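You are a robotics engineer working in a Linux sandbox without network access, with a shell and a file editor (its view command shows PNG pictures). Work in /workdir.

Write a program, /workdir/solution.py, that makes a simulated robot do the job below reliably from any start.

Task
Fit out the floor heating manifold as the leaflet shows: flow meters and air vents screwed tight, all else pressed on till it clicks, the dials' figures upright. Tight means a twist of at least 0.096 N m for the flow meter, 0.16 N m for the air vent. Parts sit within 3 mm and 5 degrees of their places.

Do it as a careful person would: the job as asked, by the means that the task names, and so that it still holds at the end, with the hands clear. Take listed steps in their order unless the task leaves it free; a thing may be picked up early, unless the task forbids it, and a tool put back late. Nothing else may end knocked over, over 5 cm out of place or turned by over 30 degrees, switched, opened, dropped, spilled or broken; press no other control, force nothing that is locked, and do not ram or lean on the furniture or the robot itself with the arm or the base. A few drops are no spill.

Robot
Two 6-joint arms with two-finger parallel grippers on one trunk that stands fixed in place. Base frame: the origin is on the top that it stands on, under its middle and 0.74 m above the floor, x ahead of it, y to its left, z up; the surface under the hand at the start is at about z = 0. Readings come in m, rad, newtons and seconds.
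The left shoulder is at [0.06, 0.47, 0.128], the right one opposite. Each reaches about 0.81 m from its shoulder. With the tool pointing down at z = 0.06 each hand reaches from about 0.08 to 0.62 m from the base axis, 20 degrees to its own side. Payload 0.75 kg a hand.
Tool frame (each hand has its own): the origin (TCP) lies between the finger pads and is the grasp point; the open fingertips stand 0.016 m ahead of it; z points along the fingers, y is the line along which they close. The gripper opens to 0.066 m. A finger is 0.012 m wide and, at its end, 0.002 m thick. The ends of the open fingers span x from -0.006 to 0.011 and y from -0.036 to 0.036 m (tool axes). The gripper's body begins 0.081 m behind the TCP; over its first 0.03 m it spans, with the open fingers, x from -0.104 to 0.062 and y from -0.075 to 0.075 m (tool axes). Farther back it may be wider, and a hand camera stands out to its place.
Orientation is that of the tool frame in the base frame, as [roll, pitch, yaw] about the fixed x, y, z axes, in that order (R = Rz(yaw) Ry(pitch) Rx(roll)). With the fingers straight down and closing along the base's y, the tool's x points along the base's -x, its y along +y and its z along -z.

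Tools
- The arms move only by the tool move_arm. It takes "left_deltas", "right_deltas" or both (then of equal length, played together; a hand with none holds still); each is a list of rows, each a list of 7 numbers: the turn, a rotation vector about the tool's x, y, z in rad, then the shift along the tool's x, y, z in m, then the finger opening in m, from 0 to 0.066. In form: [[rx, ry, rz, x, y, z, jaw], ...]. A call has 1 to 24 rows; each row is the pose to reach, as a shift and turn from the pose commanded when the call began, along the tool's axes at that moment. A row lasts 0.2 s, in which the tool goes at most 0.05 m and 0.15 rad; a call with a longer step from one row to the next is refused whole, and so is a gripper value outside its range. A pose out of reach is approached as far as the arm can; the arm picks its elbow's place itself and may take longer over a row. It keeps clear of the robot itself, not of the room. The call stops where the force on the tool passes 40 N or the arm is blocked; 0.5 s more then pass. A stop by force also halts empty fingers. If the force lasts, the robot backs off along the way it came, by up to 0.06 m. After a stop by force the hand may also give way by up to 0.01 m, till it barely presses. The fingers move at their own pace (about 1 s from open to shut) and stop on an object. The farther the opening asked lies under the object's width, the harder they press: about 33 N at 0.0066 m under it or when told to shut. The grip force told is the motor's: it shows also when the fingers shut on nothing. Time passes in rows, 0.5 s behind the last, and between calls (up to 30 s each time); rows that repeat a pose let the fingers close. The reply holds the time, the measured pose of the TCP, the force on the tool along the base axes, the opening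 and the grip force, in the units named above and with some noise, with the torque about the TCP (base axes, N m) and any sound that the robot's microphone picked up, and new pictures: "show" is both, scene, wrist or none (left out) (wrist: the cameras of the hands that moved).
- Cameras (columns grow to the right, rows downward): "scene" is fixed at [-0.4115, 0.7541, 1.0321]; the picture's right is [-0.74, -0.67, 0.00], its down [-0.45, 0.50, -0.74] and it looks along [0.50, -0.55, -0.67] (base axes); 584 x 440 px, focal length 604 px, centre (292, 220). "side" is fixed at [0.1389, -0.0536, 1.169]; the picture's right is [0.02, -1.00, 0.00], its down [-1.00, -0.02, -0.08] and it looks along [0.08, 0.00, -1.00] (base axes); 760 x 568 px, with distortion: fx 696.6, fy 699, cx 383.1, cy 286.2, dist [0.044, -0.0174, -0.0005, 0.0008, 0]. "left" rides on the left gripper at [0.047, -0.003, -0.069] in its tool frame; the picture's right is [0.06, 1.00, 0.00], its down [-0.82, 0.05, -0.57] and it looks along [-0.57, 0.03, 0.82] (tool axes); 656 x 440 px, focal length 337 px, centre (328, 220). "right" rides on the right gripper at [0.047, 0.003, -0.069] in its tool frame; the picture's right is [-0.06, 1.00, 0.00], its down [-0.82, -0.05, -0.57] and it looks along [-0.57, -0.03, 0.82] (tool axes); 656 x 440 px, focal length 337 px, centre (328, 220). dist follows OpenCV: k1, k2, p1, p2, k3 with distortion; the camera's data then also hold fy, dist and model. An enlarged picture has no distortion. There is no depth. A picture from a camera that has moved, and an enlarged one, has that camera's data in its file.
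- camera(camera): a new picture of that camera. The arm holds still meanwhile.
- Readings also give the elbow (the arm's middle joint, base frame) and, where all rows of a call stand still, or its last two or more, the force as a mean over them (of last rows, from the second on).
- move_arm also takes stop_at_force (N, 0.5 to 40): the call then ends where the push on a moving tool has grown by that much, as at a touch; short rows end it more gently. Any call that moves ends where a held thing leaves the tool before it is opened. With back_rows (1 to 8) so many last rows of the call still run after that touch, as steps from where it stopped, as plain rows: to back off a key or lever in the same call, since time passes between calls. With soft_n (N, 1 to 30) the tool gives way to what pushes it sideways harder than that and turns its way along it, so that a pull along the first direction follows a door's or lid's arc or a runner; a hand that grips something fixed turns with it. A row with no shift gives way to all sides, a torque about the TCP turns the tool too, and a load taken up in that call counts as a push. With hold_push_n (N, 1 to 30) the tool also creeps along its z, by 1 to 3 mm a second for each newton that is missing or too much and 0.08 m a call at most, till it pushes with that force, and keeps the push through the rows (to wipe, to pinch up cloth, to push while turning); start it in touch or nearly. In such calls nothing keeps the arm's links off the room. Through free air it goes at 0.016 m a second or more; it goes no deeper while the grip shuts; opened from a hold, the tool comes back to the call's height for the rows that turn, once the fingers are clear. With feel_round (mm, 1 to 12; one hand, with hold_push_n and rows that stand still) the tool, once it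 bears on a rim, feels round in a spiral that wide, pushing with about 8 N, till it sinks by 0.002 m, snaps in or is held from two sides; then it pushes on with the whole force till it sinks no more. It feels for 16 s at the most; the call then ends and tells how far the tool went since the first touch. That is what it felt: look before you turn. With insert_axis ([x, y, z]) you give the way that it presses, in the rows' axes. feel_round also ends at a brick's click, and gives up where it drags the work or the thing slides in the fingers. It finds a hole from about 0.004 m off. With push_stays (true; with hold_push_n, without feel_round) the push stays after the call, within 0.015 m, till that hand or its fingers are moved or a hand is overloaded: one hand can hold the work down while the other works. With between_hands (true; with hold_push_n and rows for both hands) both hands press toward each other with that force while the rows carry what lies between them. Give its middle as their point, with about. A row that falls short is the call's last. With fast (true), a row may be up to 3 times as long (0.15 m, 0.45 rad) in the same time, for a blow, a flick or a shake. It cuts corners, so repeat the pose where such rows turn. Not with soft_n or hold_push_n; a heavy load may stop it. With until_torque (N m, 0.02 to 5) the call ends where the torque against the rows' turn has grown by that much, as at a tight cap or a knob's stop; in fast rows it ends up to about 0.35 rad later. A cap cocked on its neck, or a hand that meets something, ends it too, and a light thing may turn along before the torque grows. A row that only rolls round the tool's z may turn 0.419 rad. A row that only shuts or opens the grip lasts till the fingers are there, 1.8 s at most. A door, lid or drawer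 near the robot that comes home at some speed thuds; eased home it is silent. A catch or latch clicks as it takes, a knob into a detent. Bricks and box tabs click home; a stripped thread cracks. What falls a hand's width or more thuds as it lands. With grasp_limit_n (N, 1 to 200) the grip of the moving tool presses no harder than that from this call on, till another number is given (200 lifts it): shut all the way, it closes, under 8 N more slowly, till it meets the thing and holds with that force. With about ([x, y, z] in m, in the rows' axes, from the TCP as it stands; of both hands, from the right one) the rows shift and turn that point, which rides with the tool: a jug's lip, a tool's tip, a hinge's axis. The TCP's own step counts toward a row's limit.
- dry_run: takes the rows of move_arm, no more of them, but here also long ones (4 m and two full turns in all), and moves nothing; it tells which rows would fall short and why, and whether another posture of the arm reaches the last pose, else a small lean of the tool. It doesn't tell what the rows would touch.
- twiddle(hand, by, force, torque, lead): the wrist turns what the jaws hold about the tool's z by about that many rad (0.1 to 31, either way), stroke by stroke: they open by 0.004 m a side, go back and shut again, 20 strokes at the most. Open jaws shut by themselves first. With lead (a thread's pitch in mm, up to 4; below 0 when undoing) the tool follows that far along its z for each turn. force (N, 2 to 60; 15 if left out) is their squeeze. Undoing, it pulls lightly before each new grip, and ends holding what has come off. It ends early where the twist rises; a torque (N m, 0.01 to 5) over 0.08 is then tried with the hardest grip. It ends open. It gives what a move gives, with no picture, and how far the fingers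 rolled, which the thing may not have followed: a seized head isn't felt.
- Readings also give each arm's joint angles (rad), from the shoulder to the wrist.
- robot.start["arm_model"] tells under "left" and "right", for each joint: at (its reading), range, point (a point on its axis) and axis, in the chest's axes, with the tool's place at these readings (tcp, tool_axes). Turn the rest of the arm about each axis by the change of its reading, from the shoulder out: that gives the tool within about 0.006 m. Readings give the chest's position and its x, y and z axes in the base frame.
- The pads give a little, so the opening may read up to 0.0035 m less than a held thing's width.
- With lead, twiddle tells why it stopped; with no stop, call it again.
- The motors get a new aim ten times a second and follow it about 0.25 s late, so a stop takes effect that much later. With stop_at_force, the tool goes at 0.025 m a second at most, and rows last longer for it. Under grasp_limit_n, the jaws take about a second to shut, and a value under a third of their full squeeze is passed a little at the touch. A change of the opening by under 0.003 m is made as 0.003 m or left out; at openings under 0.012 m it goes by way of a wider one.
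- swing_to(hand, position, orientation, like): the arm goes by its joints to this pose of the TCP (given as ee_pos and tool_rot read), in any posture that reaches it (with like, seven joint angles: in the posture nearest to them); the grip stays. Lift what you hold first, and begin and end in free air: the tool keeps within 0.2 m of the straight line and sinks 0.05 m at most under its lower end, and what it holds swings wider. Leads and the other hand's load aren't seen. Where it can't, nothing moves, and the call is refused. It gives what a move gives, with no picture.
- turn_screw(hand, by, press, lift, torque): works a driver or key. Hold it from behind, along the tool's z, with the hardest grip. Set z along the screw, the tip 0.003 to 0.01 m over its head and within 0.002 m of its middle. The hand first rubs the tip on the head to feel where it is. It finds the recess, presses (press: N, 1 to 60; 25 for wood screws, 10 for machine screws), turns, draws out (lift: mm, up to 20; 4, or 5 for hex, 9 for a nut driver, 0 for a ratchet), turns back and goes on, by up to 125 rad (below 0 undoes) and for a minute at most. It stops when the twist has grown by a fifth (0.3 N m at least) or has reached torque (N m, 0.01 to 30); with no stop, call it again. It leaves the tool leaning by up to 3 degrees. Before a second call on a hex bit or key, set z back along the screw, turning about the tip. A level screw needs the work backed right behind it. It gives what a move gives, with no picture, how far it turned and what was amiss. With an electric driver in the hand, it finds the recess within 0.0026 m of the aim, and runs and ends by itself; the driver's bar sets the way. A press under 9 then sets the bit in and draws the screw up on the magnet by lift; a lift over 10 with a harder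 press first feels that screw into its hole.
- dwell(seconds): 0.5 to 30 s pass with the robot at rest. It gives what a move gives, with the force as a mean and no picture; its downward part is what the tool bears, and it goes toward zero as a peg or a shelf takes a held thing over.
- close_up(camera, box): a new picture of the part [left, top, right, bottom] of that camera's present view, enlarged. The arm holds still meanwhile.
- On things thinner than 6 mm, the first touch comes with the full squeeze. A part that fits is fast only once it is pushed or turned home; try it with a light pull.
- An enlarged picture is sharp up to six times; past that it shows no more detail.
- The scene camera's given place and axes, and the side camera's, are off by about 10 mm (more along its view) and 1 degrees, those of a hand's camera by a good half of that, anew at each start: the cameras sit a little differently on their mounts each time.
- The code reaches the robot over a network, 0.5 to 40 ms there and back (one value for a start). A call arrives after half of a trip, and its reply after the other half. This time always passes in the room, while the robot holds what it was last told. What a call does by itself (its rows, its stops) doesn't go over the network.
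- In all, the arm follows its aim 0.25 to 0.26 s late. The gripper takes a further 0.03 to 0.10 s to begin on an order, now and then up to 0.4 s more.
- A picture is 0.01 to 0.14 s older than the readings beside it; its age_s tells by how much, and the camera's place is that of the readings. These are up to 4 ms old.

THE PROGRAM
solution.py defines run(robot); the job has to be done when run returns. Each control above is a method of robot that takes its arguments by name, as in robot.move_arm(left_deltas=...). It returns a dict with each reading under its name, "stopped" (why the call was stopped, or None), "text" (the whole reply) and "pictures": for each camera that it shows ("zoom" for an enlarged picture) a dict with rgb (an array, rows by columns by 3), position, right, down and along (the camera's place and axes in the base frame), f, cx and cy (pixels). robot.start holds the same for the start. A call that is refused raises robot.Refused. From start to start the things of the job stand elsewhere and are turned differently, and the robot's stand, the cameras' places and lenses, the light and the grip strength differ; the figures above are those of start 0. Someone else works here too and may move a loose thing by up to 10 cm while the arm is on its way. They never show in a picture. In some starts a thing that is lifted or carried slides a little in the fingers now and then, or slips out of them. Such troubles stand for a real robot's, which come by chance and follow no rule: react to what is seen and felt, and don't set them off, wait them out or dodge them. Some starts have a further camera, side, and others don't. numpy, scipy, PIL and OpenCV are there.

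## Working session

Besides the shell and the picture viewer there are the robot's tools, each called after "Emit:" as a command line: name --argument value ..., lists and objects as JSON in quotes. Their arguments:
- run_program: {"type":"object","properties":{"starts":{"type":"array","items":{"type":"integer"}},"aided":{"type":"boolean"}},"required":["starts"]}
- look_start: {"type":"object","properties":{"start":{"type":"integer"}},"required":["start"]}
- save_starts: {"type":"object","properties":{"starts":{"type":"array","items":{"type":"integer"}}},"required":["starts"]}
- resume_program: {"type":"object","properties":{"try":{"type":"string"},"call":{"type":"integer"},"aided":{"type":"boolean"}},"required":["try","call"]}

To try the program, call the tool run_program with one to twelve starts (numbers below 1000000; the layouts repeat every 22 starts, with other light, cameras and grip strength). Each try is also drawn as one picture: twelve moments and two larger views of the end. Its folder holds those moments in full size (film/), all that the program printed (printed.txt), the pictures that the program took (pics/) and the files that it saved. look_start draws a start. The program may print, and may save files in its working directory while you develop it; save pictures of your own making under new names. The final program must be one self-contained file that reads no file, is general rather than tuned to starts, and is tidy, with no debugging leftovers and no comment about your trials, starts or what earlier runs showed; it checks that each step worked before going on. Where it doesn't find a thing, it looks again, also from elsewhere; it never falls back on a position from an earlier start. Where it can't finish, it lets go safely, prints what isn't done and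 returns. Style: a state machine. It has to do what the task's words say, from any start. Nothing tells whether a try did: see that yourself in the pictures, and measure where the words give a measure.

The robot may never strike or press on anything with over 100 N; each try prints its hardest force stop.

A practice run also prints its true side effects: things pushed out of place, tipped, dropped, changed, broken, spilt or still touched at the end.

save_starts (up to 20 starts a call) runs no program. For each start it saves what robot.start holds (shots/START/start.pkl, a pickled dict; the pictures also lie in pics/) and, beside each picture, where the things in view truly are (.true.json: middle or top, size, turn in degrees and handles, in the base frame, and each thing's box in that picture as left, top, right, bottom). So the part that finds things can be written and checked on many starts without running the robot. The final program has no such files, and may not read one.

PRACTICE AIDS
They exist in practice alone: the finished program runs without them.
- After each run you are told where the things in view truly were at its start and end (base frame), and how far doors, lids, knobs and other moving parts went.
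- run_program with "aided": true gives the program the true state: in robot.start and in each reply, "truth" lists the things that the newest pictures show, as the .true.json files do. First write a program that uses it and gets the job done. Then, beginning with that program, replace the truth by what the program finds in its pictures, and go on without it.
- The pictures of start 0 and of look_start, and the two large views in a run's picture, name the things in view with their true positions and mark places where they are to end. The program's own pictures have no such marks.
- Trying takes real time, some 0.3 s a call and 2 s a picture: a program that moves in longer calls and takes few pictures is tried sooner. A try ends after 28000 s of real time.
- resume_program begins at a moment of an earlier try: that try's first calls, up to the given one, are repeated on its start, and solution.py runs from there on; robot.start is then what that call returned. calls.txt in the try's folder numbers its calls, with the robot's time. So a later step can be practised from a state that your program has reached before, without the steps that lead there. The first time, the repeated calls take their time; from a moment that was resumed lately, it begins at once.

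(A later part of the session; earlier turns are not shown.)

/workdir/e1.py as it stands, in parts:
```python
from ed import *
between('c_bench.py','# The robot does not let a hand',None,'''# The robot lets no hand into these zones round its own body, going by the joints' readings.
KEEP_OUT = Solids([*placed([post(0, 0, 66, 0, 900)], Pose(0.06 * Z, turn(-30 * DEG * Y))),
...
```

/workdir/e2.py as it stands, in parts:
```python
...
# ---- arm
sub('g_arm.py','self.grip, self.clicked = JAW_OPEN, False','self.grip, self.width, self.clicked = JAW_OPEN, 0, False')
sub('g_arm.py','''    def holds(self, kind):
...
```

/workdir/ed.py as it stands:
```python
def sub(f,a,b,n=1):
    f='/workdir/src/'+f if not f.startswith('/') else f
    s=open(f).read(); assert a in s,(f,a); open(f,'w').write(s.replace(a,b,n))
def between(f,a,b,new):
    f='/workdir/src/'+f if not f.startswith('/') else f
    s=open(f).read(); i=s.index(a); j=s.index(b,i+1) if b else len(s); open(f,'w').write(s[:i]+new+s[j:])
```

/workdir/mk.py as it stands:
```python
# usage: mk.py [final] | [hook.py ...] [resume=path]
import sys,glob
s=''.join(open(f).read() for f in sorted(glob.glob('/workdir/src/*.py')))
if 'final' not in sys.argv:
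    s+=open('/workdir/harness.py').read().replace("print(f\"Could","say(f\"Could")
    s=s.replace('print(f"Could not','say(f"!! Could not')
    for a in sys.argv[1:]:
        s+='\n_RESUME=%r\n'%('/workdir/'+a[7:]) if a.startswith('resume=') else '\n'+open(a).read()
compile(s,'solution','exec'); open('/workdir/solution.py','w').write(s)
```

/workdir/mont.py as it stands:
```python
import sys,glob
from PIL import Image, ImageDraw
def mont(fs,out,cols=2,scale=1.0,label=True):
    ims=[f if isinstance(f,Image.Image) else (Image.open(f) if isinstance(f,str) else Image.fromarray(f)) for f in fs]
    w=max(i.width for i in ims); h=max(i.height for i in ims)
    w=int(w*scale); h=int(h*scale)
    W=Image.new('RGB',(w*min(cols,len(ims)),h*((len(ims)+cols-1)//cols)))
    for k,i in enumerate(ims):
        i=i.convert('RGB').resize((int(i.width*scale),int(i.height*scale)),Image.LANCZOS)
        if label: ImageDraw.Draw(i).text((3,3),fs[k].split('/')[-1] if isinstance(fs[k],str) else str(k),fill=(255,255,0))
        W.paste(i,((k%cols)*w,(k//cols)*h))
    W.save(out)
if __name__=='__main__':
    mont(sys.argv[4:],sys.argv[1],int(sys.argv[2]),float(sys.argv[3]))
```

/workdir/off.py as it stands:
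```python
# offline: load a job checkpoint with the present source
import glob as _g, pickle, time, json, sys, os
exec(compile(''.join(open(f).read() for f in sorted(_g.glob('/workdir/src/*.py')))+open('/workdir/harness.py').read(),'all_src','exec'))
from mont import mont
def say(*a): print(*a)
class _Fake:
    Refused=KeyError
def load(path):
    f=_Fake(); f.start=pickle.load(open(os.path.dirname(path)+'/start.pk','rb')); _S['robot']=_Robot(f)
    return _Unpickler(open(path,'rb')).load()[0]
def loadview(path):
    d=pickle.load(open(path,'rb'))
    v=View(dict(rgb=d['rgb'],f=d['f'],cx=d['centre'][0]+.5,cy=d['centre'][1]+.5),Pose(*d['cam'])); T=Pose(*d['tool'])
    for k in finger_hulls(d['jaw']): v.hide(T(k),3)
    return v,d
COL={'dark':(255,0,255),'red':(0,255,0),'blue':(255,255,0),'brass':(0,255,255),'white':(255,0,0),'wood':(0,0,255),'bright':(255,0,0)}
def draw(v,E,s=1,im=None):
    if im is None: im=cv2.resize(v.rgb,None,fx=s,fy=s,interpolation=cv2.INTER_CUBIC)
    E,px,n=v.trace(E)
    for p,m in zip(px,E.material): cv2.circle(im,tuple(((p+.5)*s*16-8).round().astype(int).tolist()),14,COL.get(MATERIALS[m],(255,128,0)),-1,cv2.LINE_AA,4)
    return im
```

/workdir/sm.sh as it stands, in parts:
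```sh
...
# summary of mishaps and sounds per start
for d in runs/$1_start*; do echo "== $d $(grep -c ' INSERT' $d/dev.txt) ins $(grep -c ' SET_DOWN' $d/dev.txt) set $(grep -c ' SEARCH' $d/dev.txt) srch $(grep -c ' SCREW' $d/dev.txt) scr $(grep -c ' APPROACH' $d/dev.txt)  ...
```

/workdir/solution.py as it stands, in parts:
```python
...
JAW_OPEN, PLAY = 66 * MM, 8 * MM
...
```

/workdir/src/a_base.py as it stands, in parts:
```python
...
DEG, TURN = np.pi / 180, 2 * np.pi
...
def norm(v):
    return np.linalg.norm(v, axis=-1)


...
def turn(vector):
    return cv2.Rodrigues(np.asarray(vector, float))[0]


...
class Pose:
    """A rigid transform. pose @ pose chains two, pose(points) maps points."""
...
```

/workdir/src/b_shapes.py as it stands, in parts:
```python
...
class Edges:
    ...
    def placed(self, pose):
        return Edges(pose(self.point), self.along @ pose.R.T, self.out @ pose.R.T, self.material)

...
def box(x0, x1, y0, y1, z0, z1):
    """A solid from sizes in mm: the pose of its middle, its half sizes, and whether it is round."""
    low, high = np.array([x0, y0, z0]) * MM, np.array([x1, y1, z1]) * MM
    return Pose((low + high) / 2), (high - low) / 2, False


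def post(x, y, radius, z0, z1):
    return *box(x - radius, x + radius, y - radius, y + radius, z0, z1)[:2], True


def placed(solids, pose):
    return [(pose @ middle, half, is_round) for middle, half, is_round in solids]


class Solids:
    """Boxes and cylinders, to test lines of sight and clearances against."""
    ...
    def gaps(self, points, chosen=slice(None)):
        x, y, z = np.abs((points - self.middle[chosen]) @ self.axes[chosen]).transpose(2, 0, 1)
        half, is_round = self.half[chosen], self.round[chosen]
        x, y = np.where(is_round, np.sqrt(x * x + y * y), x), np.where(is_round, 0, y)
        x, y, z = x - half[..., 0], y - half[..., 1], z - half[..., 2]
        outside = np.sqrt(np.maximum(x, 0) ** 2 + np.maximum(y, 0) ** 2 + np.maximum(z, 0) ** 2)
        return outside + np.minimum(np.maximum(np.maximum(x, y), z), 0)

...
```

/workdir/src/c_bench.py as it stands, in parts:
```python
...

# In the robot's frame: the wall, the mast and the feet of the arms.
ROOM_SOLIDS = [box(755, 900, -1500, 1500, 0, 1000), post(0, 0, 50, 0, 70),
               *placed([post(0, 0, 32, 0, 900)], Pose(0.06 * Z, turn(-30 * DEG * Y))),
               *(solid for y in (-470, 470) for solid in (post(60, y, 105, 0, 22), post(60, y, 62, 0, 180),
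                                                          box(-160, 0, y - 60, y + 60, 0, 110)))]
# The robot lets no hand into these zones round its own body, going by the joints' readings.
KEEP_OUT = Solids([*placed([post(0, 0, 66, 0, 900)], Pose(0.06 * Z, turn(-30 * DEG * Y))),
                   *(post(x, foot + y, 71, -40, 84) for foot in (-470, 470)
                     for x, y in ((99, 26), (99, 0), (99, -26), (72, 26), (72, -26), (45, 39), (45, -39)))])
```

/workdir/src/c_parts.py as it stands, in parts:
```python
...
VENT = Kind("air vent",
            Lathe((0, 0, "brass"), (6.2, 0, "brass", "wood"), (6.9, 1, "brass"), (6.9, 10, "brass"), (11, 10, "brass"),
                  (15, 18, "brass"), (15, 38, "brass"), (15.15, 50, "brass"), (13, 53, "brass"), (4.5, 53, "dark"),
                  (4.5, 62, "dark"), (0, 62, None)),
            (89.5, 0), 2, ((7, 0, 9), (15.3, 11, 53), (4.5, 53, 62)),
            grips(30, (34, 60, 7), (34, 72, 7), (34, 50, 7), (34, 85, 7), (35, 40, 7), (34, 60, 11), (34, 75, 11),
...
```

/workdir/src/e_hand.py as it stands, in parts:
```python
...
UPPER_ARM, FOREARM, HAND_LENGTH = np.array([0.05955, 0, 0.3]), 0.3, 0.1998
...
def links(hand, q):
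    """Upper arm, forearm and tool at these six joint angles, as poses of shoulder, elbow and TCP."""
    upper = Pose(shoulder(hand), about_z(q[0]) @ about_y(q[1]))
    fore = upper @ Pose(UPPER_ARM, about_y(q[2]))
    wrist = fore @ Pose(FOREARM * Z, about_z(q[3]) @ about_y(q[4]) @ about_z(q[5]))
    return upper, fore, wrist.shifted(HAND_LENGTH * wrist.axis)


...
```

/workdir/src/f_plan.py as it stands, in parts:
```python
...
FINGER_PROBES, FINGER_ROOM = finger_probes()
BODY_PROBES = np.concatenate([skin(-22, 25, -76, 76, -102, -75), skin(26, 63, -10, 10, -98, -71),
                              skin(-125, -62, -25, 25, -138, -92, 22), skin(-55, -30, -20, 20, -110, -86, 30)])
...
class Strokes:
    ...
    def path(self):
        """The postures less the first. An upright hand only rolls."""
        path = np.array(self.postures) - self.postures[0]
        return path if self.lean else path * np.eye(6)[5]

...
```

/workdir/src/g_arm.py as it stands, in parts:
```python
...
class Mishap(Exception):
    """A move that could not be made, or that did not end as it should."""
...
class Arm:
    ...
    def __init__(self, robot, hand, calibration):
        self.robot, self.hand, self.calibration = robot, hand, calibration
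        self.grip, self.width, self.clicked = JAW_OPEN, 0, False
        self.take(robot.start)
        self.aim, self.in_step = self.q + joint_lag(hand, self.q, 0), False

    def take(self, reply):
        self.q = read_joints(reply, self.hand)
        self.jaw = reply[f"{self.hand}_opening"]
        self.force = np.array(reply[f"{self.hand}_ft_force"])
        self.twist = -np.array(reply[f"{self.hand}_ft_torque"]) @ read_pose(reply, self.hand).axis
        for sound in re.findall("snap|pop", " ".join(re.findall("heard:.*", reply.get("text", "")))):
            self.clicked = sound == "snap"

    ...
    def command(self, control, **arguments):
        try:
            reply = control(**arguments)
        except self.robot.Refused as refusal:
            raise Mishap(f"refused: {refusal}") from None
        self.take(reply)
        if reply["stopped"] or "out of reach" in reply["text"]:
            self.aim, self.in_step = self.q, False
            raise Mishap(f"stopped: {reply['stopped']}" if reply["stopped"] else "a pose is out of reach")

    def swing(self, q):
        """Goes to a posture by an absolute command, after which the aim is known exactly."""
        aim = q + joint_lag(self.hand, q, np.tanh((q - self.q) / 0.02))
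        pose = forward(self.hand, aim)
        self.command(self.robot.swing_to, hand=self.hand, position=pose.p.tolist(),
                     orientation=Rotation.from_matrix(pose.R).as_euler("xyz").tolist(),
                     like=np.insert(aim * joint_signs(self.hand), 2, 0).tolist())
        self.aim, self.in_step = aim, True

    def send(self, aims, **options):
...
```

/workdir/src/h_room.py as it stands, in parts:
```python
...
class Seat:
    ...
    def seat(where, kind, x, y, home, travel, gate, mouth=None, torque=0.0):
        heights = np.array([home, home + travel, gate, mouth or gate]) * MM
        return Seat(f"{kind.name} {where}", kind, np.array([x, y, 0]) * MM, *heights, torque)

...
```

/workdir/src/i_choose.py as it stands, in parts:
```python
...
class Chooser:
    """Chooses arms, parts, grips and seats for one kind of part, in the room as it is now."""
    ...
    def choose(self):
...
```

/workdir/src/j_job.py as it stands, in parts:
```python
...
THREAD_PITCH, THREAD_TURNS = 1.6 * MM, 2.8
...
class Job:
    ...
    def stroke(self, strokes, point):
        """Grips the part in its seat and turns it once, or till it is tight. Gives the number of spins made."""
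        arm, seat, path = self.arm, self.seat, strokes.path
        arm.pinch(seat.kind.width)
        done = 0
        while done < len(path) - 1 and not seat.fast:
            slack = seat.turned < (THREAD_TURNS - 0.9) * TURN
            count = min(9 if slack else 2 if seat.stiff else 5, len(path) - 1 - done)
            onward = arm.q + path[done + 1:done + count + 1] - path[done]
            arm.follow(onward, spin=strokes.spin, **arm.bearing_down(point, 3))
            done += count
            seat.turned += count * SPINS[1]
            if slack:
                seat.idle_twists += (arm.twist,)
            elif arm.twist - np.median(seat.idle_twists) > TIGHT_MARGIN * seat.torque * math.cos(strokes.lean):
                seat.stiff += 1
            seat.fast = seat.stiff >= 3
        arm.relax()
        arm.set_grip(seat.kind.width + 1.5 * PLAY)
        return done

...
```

View /workdir/v/a.png

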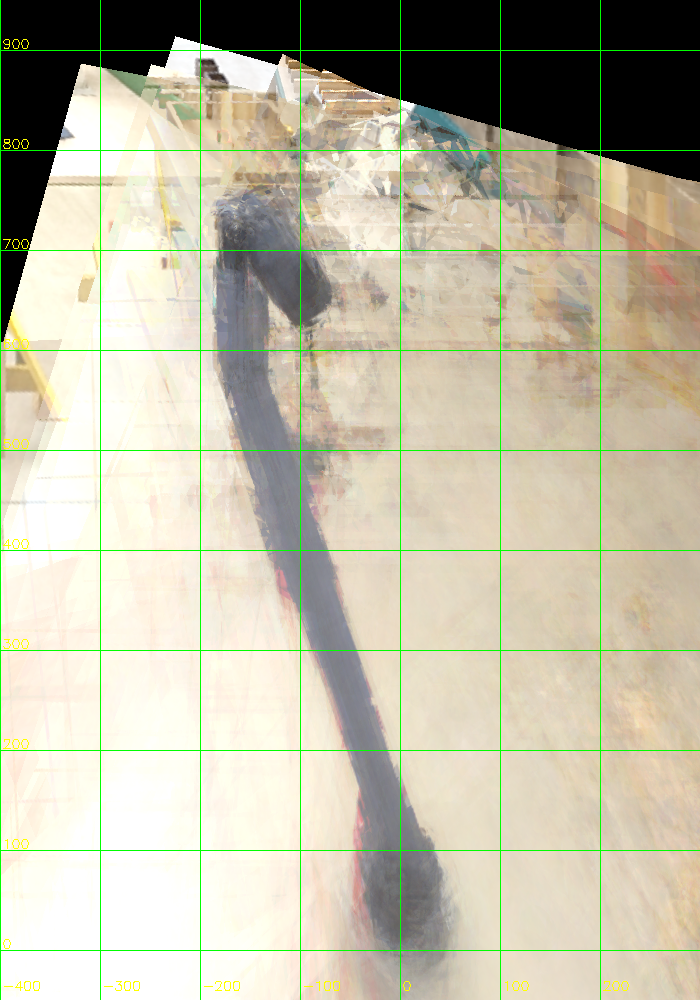

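```bash
cd /workdir && grep -H "would meet the robot" runs/*/dev.txt | sed 's/runs\///; s/\/dev.txt//' | cut -c1-90 | head -30; cat > t97.py <<'E'
exec(open('off.py').read())
np.set_printoptions(precision=3)
A=Solids(placed([post(0,0,0.01,0,520)],Pose(0.095*Z,turn(-18*DEG*Y)))); B=Solids([post(0,0,0.01,-40,95)])
out=[]
for d in sorted(_g.glob('runs/03[3-7]_start*/')):
    if not os.path.exists(d+'moves.pk'): continue
    f=open(d+'moves.pk','rb'); best={}
    try:
        while 1:
            m=pickle.load(f)
            for q in m[3]:
                if abs(q[0])<0.9: continue
                up,fore,tool=links(m[2],q)
                if norm(tool.p[:2])>0.42: continue
                fin=FINGER_PROBES+m[7]/2*Y
                for name,pts in (('fore',fore(np.outer(np.linspace(0,FOREARM,13),Z))),('wrist',tool(np.outer((-0.135,-0.165,-.2),Z))),('body',tool(BODY_PROBES)),('fing',tool(np.r_[fin,fin*(1,-1,1)]))):
                    for sn,S in (('mast',A),('base',B)):
                        g=S.gaps(pts)[0]; k=g.argmin()
                        if g[k]<best.get((name,sn),(1,))[0]: best[name,sn]=(g[k],m[0],m[1],pts[k])
    except EOFError: pass
    out+=[(k,v,d) for k,v in best.items()]
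for key in sorted({o[0] for o in out}):
    for k,v,d in sorted((o for o in out if o[0]==key),key=lambda o:o[1][0])[:4]: print(key,'%.0f'%(v[0]*1e3),v[1:],d)
E
timeout 560 python3 t97.py; cat t57.py
```

```text
037_start104:996 #735       ! move_arm ["right hand out of reach, approached as far as the
037_start114:520 #355       ! move_arm ["left hand out of reach, approached as far as the 
037_start126:1091 #796       ! move_arm ["right hand out of reach, approached as far as th
037_start126:1093 #798       ! move_arm ["right hand out of reach, approached as far as th
('body', 'base') 19 (856, 'RECOVER', array([ 0.019, -0.003,  0.089])) runs/034_start4/
('body', 'base') 53 (151, 'SET_DOWN', array([0.051, 0.005, 0.111])) runs/037_start126/
('body', 'base') 54 (293, 'GRASP', array([ 0.042, -0.031,  0.108])) runs/035_start18/
('body', 'base') 54 (132, 'SET_DOWN', array([ 0.049, -0.017,  0.109])) runs/036_start106/
('body', 'mast') 20 (856, 'RECOVER', array([ 0.019, -0.003,  0.089])) runs/034_start4/
('body', 'mast') 37 (958, 'SEARCH', array([-0.051, -0.029,  0.327])) runs/034_start7/
('body', 'mast') 40 (1209, 'APPROACH', array([-0.013, -0.011,  0.26 ])) runs/035_start18/
('body', 'mast') 40 (1388, 'SET_DOWN', array([-0.005,  0.005,  0.24 ])) runs/035_start16/
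('fing', 'base') 57 (1408, 'GRASP', array([0.053, 0.019, 0.105])) runs/035_start16/
('fing', 'base') 60 (717, 'GRASP', array([0.055, 0.025, 0.077])) runs/036_start106/
('fing', 'base') 61 (722, 'SET_DOWN', array([0.04 , 0.046, 0.095])) runs/036_start109/
('fing', 'base') 61 (1205, 'SET_DOWN', array([ 0.059, -0.017,  0.098])) runs/035_start18/
('fing', 'mast') 50 (888, 'SEARCH', array([-0.016, -0.013,  0.298])) runs/034_start9/
('fing', 'mast') 57 (1408, 'GRASP', array([0.053, 0.019, 0.105])) runs/035_start16/
('fing', 'mast') 59 (997, 'SEARCH', array([-0.009, -0.011,  0.312])) runs/034_start7/
('fing', 'mast') 59 (1079, 'SEARCH', array([-0.058, -0.055,  0.346])) runs/035_start12/
('fore', 'base') 88 (838, 'RELEASE', array([ 0.019, -0.059,  0.157])) runs/034_start3/
('fore', 'base') 96 (706, 'SCREW', array([ 0.067, -0.009,  0.163])) runs/035_start12/
('fore', 'base') 124 (827, 'RELEASE', array([ 0.043, -0.02 ,  0.209])) runs/037_start114/
('fore', 'base') 129 (468, 'GRASP', array([ 0.079, -0.042,  0.188])) runs/036_start112/
('fore', 'mast') 55 (735, 'GRASP', array([0.011, 0.001, 0.237])) runs/037_start104/
('fore', 'mast') 57 (796, 'GRASP', array([ 0.011, -0.002,  0.247])) runs/037_start126/
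('fore', 'mast') 68 (856, 'RECOVER', array([0.025, 0.015, 0.233])) runs/034_start4/
('fore', 'mast') 70 (838, 'RELEASE', array([ 0.019, -0.059,  0.157])) runs/034_start3/
('wrist', 'base') 88 (838, 'RELEASE', array([ 0.019, -0.059,  0.157])) runs/034_start3/
('wrist', 'base') 96 (706, 'SCREW', array([ 0.066, -0.009,  0.163])) runs/035_start12/
('wrist', 'base') 114 (42, 'SET_DOWN', array([ 0.061, -0.077,  0.153])) runs/035_start17/
('wrist', 'base') 115 (40, 'SET_DOWN', array([ 0.06 , -0.077,  0.156])) runs/036_start105/
('wrist', 'mast') 70 (838, 'RELEASE', array([ 0.019, -0.059,  0.157])) runs/034_start3/
('wrist', 'mast') 73 (856, 'RECOVER', array([0.023, 0.039, 0.224])) runs/034_start4/
('wrist', 'mast') 79 (827, 'RELEASE', array([ 0.043, -0.02 ,  0.209])) runs/037_start114/
('wrist', 'mast') 84 (706, 'SCREW', array([ 0.06 , -0.02 ,  0.174])) runs/035_start12/
exec(open('worlds.py').read())
def lean(g): return np.arctan2(-g.pose.axis[0],-g.pose.axis[2])/DEG
for s in map(int,sys.argv[1:]):
    job=clean(s); room=job.room; t0=time.time(); out=[]
    if s==8: room.loose.append(METER.at_rest(np.array([.036,.2255,0]),95.5,0))
    for kind in dict.fromkeys(t.kind for t in room.seats):
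        for seat in [t for t in room.seats if t.kind is kind]:
            if not any(p.kind is kind for p in room.loose): break
            t1=time.time(); C=Chooser(room,kind); p=C.choose()
            if not p: out.append('%s NONE %s'%(kind.name,[(q.middle*1e3).round() for q in room.loose if q.kind is kind])); room.loose=[q for q in room.loose if q.kind is not kind]; break
            if p.score<0.5*MM or p.shove is not None or p.grip.width<.01: out.append('%s %s: %.1f %s l%.0f w%.0f %s (%.0fs)'%(kind.name[-6:],(p.part.middle*1e3).round().astype(int),p.score*1e3,p.arm.hand[0],lean(p.grip),p.grip.width*1e3,'R' if p.relay else '' if p.shove is None else 'SHOVE%s'%(p.shove*1e3).round(),time.time()-t1))
            room.loose.remove(p.part); t=(not p.relay and p.shove is None and C.seat_for(p.arm,p.grip)[2]) or next(t for t in room.seats if t.kind is kind and not t.filled); t.filled=t.done=True
        for t in room.seats:
            if t.kind is kind: t.filled=t.done=True
    print(s,'%.0fs'%(time.time()-t0),' | '.join(out),flush=True)
```

```bash
cd /workdir && cat > /tmp/e.py <<'E'
exec(open('/workdir/ed.py').read())
between('c_bench.py',"# In the robot's frame: the wall",None,'''# In the robot's frame: the wall, the mast and the feet of the arms.
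ROOM_SOLIDS = [box(755, 900, -1500, 1500, 0, 1000), post(0, 0, 50, 0, 70), post(0, 0, 42, 70, 110),
               *placed([post(0, 0, 36, 0, 700)], Pose(0.095 * Z, turn(-18 * DEG * Y))),
               *(solid for y in (-470, 470) for solid in (post(60, y, 105, 0, 22), post(60, y, 62, 0, 180),
                                                          box(-160, 0, y - 60, y + 60, 0, 110)))]
# The robot lets no hand into these zones round the feet of its arms, going by the joints' readings.
KEEP_OUT = Solids([post(x, foot + y, 71, -40, 84) for foot in (-470, 470)
                   for x, y in ((99, 26), (99, 0), (99, -26), (72, 26), (72, -26), (45, 39), (45, -39))])
''')
sub('j_job.py','''            seat.fast = seat.stiff >= 3
''','''            seat.fast = seat.stiff >= 3 and seat.turned > (THREAD_TURNS + 0.3) * TURN
''')
E
(timeout 570 python3 t57.py 0 1 2 3 4 5 6 7 8 9 10 > o1.txt 2>&1 & timeout 570 python3 t57.py 11 12 13 14 15 16 17 18 19 20 21 > o2.txt 2>&1; wait); python3 /tmp/e.py; cat o1.txt o2.txt | grep -v "^  pick" | cut -c1-330
```

```text
Traceback (most recent call last):
  File "/workdir/t57.py", line 9, in <module>
    t1=time.time(); C=Chooser(room,kind); p=C.choose()
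                                            ~~~~~~~~^^
  File "all_src", line 2518, in new
  File "all_src", line 2007, in choose
  File "all_src", line 1959, in best_pick
  File "all_src", line 1937, in direct
  File "all_src", line 1914, in seat_for
  File "all_src", line 1859, in best_spin
  File "all_src", line 1906, in rate_put
AttributeError: 'Room' object has no attribute 'setbacks'
Traceback (most recent call last):
  File "/workdir/t57.py", line 9, in <module>
    t1=time.time(); C=Chooser(room,kind); p=C.choose()
                                            ~~~~~~~~^^
  File "all_src", line 2518, in new
  File "all_src", line 2007, in choose
  File "all_src", line 1959, in best_pick
  File "all_src", line 1937, in direct
  File "all_src", line 1914, in seat_for
  File "all_src", line 1859, in best_spin
  File "all_src", line 1906, in rate_put
AttributeError: 'Room' object has no attribute 'setbacks'
```

```bash
cd /workdir && (timeout 570 python3 t57.py 0 1 2 3 4 5 6 7 8 9 10 > a1.txt 2>&1 & timeout 570 python3 t57.py 11 12 13 14 15 16 17 18 19 20 21 > a2.txt 2>&1; wait); cat a1.txt a2.txt | grep -v "^  pick" | cut -c1-330; echo; diff <(cat o1.txt o2.txt | grep "^  pick") <(cat a1.txt a2.txt | grep "^  pick") | cut -c1-150 | head -50
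```

```text
Traceback (most recent call last):
  File "/workdir/t57.py", line 9, in <module>
    t1=time.time(); C=Chooser(room,kind); p=C.choose()
                                            ~~~~~~~~^^
  File "all_src", line 2517, in new
  File "all_src", line 2006, in choose
  File "all_src", line 1958, in best_pick
  File "all_src", line 1936, in direct
  File "all_src", line 1913, in seat_for
  File "all_src", line 1858, in best_spin
  File "all_src", line 1905, in rate_put
AttributeError: 'Room' object has no attribute 'setbacks'
Traceback (most recent call last):
  File "/workdir/t57.py", line 9, in <module>
    t1=time.time(); C=Chooser(room,kind); p=C.choose()
                                            ~~~~~~~~^^
  File "all_src", line 2517, in new
  File "all_src", line 2006, in choose
  File "all_src", line 1958, in best_pick
  File "all_src", line 1936, in direct
  File "all_src", line 1913, in seat_for
  File "all_src", line 1858, in best_spin
  File "all_src", line 1905, in rate_put
AttributeError: 'Room' object has no attribute 'setbacks'
```

```bash
cd /workdir && cat worlds.py; sed -i 's/job=clean(s); room=job.room; t0/job=clean(s); room=job.room; room.setbacks=collections.Counter(); t0/' t57.py; sed -i "s#sorted(_g.glob('/workdir/src/\*.py'))#sorted(_g.glob('/workdir/'+os.environ.get('SRC','src')+'/*.py'))#" off.py; L=$(seq 0 21); (SRC=src_bak6 timeout 570 python3 t57.py $L > o1.txt 2>&1 & timeout 570 python3 t57.py $L > a1.txt 2>&1; wait);  grep -v "^  pick" a1.txt | cut -c1-330; echo; diff <(grep "^  pick" o1.txt) <(grep "^  pick" a1.txt) | cut -c1-150 | head -60
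```

```text
exec(open('off.py').read())
def say(*a): pass
W={int(f.split('start')[1].split('/')[0]):f for f in sorted(_g.glob('runs/0*/world.pk'))}
def world(s):
    job=load(W[s]); room=job.room; room.seats=leaflet_seats()
    keep=[]
    for k in KINDS: keep+=sorted((p for p in room.loose if p.kind is k),key=lambda p:-p.merit)[:k.count]
    room.loose=keep
    for a in room.arms: a.q=REST.copy()
    return job
def lean(g): return np.arctan2(-g.axis[0],-g.axis[2])/DEG
# worlds with true poses for listed kinds
def truth(s):
    T={}
    for f in _g.glob('shots/%d/pics/*.true.json'%s):
        for t in json.load(open(f))['things']: T[(t['name'],tuple(t['centre']))]=t
    return list(T.values())
def clean(s):
    job=load(W[s]); room=job.room; room.seats=leaflet_seats(); Bi=room.calibration.bench().inv
    for a in room.arms: a.q=REST.copy()
    keep=[]; T=[(next(k for k in KINDS if k.name==t['name']),Bi(t['centre']),t) for t in truth(s)]
    near=lambda k,c:min((p for p in room.loose if p.kind is k),key=lambda p:norm(p.middle-c),default=None)
    off=np.median([near(k,c).middle-c for k,c,t in T if near(k,c)],0)*(1,1,0)
    for k,c,t in T:
        p=near(k,c+off)
        if p and norm(p.middle-c-off)<.016 and abs(p.tilt/DEG-t.get('tilt',0))%180<25: keep.append(p)
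        elif t.get('tilt',0)<5: keep.append(k.at_rest(c+off,0,0))
        else: print('   (lost',k.name,(c+off)*1e3,t.get('tilt'),')')
    for k in (VENT,*DIALS): keep+=[p for p in sorted((p for p in room.loose if p.kind is k and abs(p.middle[1])<.6),key=lambda p:-p.merit)[:k.count]]
    room.loose=keep; return job
0 3s r vent [ 32 213  15]: -0.2 l l-80 w9 R (1s)
1 3s 
2 3s 
3 4s 
4 5s 
5 3s 
6 4s 
7 5s r vent [-71 214  17]: 1.5 l l-81 w0 SHOVE[-48.   0.   0.] (2s)
   (lost flow meter [ 36.1 227.8  10.3] 96 )
   (lost flow meter [-113.2    5.6   19.3] 65 )
8 3s  meter [ 36 226  11]: -1.2 l l-0 w62 R (1s)
9 1s 
10 2s  meter [169  85  11]: -0.8 r l-130 w16 R (1s)
11 2s 
12 3s 
13 1s 
14 3s r vent [144  78  15]: 0.8 r l-65 w9 R (0s)
15 3s  meter [110 187  11]: 0.2 l l-0 w62 R (1s)
16 3s 
17 5s  meter [-36 218  11]: -1.2 l l-90 w16 R (1s)
18 3s 
19 4s e dial [117  94  18]: -3.6 r l23 w40 R (2s)
20 7s  meter [ 67 224  11]: 2.0 l l-94 w0 SHOVE[138.   0.   0.] (5s)
21 5s  meter [ 88 218  11]: 2.4 l l-92 w0 SHOVE[108.   0.   0.] (3s)
```

```bash
cd /workdir && diff <(sed 's/[0-9]*s//g' o1.txt) <(sed 's/[0-9]*s//g' a1.txt); cat > t98.py <<'E'
exec(open('off.py').read())
job=load('runs/037_start104/j0726.pk'); Chooser(job.room,VENT,job.spoilt).choose()
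E
python3 t98.py; SRC=src_bak6 python3 t98.py; cat t70.py; timeout 500 python3 t70.py 037 | tail -15
```

```text
  pick ('right', 'air vent [-169.  189.   15.] tilt 90 d1.3', 'lean 72 w30 ', 'spin 170', 'score 2.3')
  pick ('right', 'air vent [-169.  189.   15.] tilt 90 d1.3', 'lean 60 w30 ', 'spin 180', 'score 3.1')
# replay all routes of a run with old/new planner: lengths, paces
exec(open('off.py').read())
import re
def say(*a): pass
def _f(s,path,*a,**k): s.q=np.array(path[-1]); s.aim=s.q
Arm.follow=_f; Arm.swing=lambda s,q: setattr(s,'in_step',True)
class Stop(Exception): pass
def _stop(*a,**k): raise Stop
Room.look=_stop
_r=Space.route; R=[]
def route(s,goal,jaw,load=None):
    t=time.time(); r=_r(s,goal,jaw,load)
    zs=[forward(s.arm.hand,q).p[2] for q in dense([s.arm.q,*r[0]],.05)] if r else [0]
    R.append((r[1] if r else 0,len(r[0]) if r else 0,length([s.arm.q,*r[0]]) if r else 0,time.time()-t,max(zs),load is not None))
    if not r or r[1]<.5 or time.time()-t>1: print('  ',cur,np.round(R[-1],2).tolist())
    return r
Space.route=route
for d in sorted(_g.glob('runs/%s_start*'%sys.argv[1])):
    for l in open(d+'/dev.txt'):
        m=re.match(r'\d+ #(\d+) (APPROACH|CARRY|SCREW|SEARCH|SET_DOWN) ',l)
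        if not m: continue
        job,st,_=None,None,None
        f=d+'/j%04d.pk'%int(m[1]); F=_Fake(); F.start=pickle.load(open(d+'/start.pk','rb')); _S['robot']=_Robot(F)
        job,st,_=_Unpickler(open(f,'rb')).load(); cur=(d[-7:],m[1],st.name)
        if st.name!=m[2] or (m[2] in('SCREW','SEARCH') and int(m[1])%3): continue
        try: getattr(job,st.name.lower())()
        except (Stop,Mishap) as e: pass
R=np.array(R,float); print(len(R),{p:int((R[:,0]==p).sum()) for p in set(R[:,0])},'len %.2f'%R[:,2].mean(),'time %.2f'%R[:,3].mean(),'top z with load %.3f'%R[R[:,5]>0,4].mean())
801 {np.float64(0.6): 18, np.float64(1.0): 783} len 1.22 time 0.06 top z with load 0.236
```

```bash
cd /workdir && sed -n 726,737p runs/037_start104/calls.txt | cut -c1-250; python3 mk.py final && tail -30 solution.py && grep -n "open(\|pickle\|truth\|say(" solution.py; du -sh runs; df -h /workdir | tail -1
```

```text
726 984.6 s camera
727 987.9 s move_arm
728 988.6 s move_arm
729 988.6 s camera
730 990.5 s move_arm
731 991.2 s move_arm
732 991.2 s camera
733 992.5 s move_arm
734 994.8 s move_arm
735 995.7 s move_arm
736 996.4 s move_arm
737 998.0 s move_arm
        if held and arm.holding:
            self.fumbles += 1
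            with contextlib.suppress(Mishap):
                arm.line(arm.tool.shifted((seat.mouth + HOVER - self.held_end[2] if at_seat else 2 * HOVER) * Z))
            return State.CARRY if self.look_at_held() and self.fumbles < 3 and not self.pick.relay else State.SET_DOWN
        if held:
            room.wonder(self.held_end)
        room.held = None
        with contextlib.suppress(Mishap):
            arm.set_grip(arm.grip or max(arm.jaw, arm.width) + PLAY)
            arm.line(backed(arm.tool, STAND_OFF if arm.tool.p[2] < 0.18 else 0))
        if seat and seat.filled and not seat.done:
            return State.CHECK
        room.scan(arm, room.look(arm))
        return State.PLAN

    def finish(self):
        if self.room.held and self.arm.holding:
            with contextlib.suppress(Mishap):
                self.set_down()
        for arm in sorted(self.room.arms, key=lambda arm: arm is not self.arm):
            with contextlib.suppress(Mishap):
                self.go(arm, REST, None if arm.holding else JAW_OPEN)
        undone = [seat.name for seat in self.room.seats if not seat.done]
        print("Not done: " + ", ".join(undone) if undone else "The manifold is fitted out.")
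        return State.END


def run(robot):
    Job(robot).run()
15G	runs
/dev/vda        252G   17G   65G  21% /
```

```bash
cd /workdir && cat > /tmp/e.py <<'E'
exec(open('/workdir/ed.py').read())
sub('g_arm.py','''        self.take(reply)
        if reply["stopped"] or "out of reach" in reply["text"]:
            self.aim, self.in_step = self.q, False
            raise Mishap(f"stopped: {reply['stopped']}" if reply["stopped"] else "a pose is out of reach")
''','''        self.take(reply)
        leant, self.leaning = self.leaning, "leant on" in reply["text"]
        if reply["stopped"]:
            self.falter(reply["stopped"])
        if "out of reach" in reply["text"]:
            self.falter("a pose is out of reach")
        if self.leaning and not leant:
            self.falter("the arm touched something")

    def falter(self, reason):
        """Gives up a move. The aim is known only roughly from here on, till the next swing."""
        self.aim, self.in_step = self.q, False
        raise Mishap(reason)
''')
sub('g_arm.py','''                self.aim, self.in_step = self.q, False
                raise Mishap("the arm fell short")
''','''                self.falter("the arm fell short")
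''')
sub('g_arm.py','''        self.grip, self.width, self.clicked = JAW_OPEN, 0, False
''','''        self.grip, self.width, self.clicked, self.leaning = JAW_OPEN, 0, False, False
''')
E
python3 /tmp/e.py && python3 mk.py final && sed -n '/^class Arm/,/def play/p' solution.py && md5sum solution.py && cp solution.py final_v1.py
```

```text
class Arm:
    """One arm, moved by its joints so that their friction and give can be allowed for."""

    def __init__(self, robot, hand, calibration):
        self.robot, self.hand, self.calibration = robot, hand, calibration
        self.grip, self.width, self.clicked, self.leaning = JAW_OPEN, 0, False, False
        self.take(robot.start)
        self.aim, self.in_step = self.q + joint_lag(hand, self.q, 0), False

    def take(self, reply):
        self.q = read_joints(reply, self.hand)
        self.jaw = reply[f"{self.hand}_opening"]
        self.force = np.array(reply[f"{self.hand}_ft_force"])
        self.twist = -np.array(reply[f"{self.hand}_ft_torque"]) @ read_pose(reply, self.hand).axis
        for sound in re.findall("snap|pop", " ".join(re.findall("heard:.*", reply.get("text", "")))):
            self.clicked = sound == "snap"

    @property
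    def tool(self):
        return self.calibration.tool(self.hand, self.q)

    @property
    def at_rest(self):
        return np.abs(self.q - REST)[:3].max() < 0.2

    @property
    def holding(self):
        return self.grip == 0 and self.jaw > 2 * MM and abs(self.jaw + PAD_GIVE - self.width) < 5.5 * MM

    def solids(self, q):
        upper, fore, tool = (self.calibration.bench().inv @ link for link in links(self.hand, q))
        return (placed([box(-45, 100, -45, 45, 0, 340)], upper) + placed([post(0, 0, 48, 0, 340)], fore)
                + placed([box(-125, 63, -76, 76, -200, -70), box(-26, 31, -60, 60, -70, 16)], tool))

    def joints(self, pose):
        return self.calibration.joints(self.hand, pose)

    def reach(self, pose, near):
        q = self.joints(pose)
        if q is None or np.abs(q - near).max() > 1:
            raise Mishap("a pose is out of reach")
        return q

    def command(self, control, **arguments):
        try:
            reply = control(**arguments)
        except self.robot.Refused as refusal:
            raise Mishap(f"refused: {refusal}") from None
        self.take(reply)
        leant, self.leaning = self.leaning, "leant on" in reply["text"]
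        if reply["stopped"]:
            self.falter(reply["stopped"])
        if "out of reach" in reply["text"]:
            self.falter("a pose is out of reach")
        if self.leaning and not leant:
            self.falter("the arm touched something")

    def falter(self, reason):
        """Gives up a move. The aim is known only roughly from here on, till the next swing."""
        self.aim, self.in_step = self.q, False
        raise Mishap(reason)

    def swing(self, q):
        """Goes to a posture by an absolute command, after which the aim is known exactly."""
        aim = q + joint_lag(self.hand, q, np.tanh((q - self.q) / 0.02))
        pose = forward(self.hand, aim)
        self.command(self.robot.swing_to, hand=self.hand, position=pose.p.tolist(),
                     orientation=Rotation.from_matrix(pose.R).as_euler("xyz").tolist(),
                     like=np.insert(aim * joint_signs(self.hand), 2, 0).tolist())
        self.aim, self.in_step = aim, True

    def send(self, aims, **options):
        """Plays these joint aims, a row each."""
        for batch in np.array_split(np.array(aims), math.ceil(len(aims) / 24)):
            start = forward(self.hand, self.aim).inv
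            steps = [start @ forward(self.hand, aim) for aim in batch]
            rows = np.array([[*turn_vector(step.R), *step.p, min(self.grip, JAW_OPEN)] for step in steps])
            self.command(self.robot.move_arm, **{f"{self.hand}_deltas": rows.tolist()}, **options)
            self.aim = batch[-1]
            if np.abs(self.aim - self.q).max() > 0.15:
                self.falter("the arm fell short")

    def play(self, aims, step, spin=0.135):
43233c38afe7760171b52e344b90d098  solution.py
```

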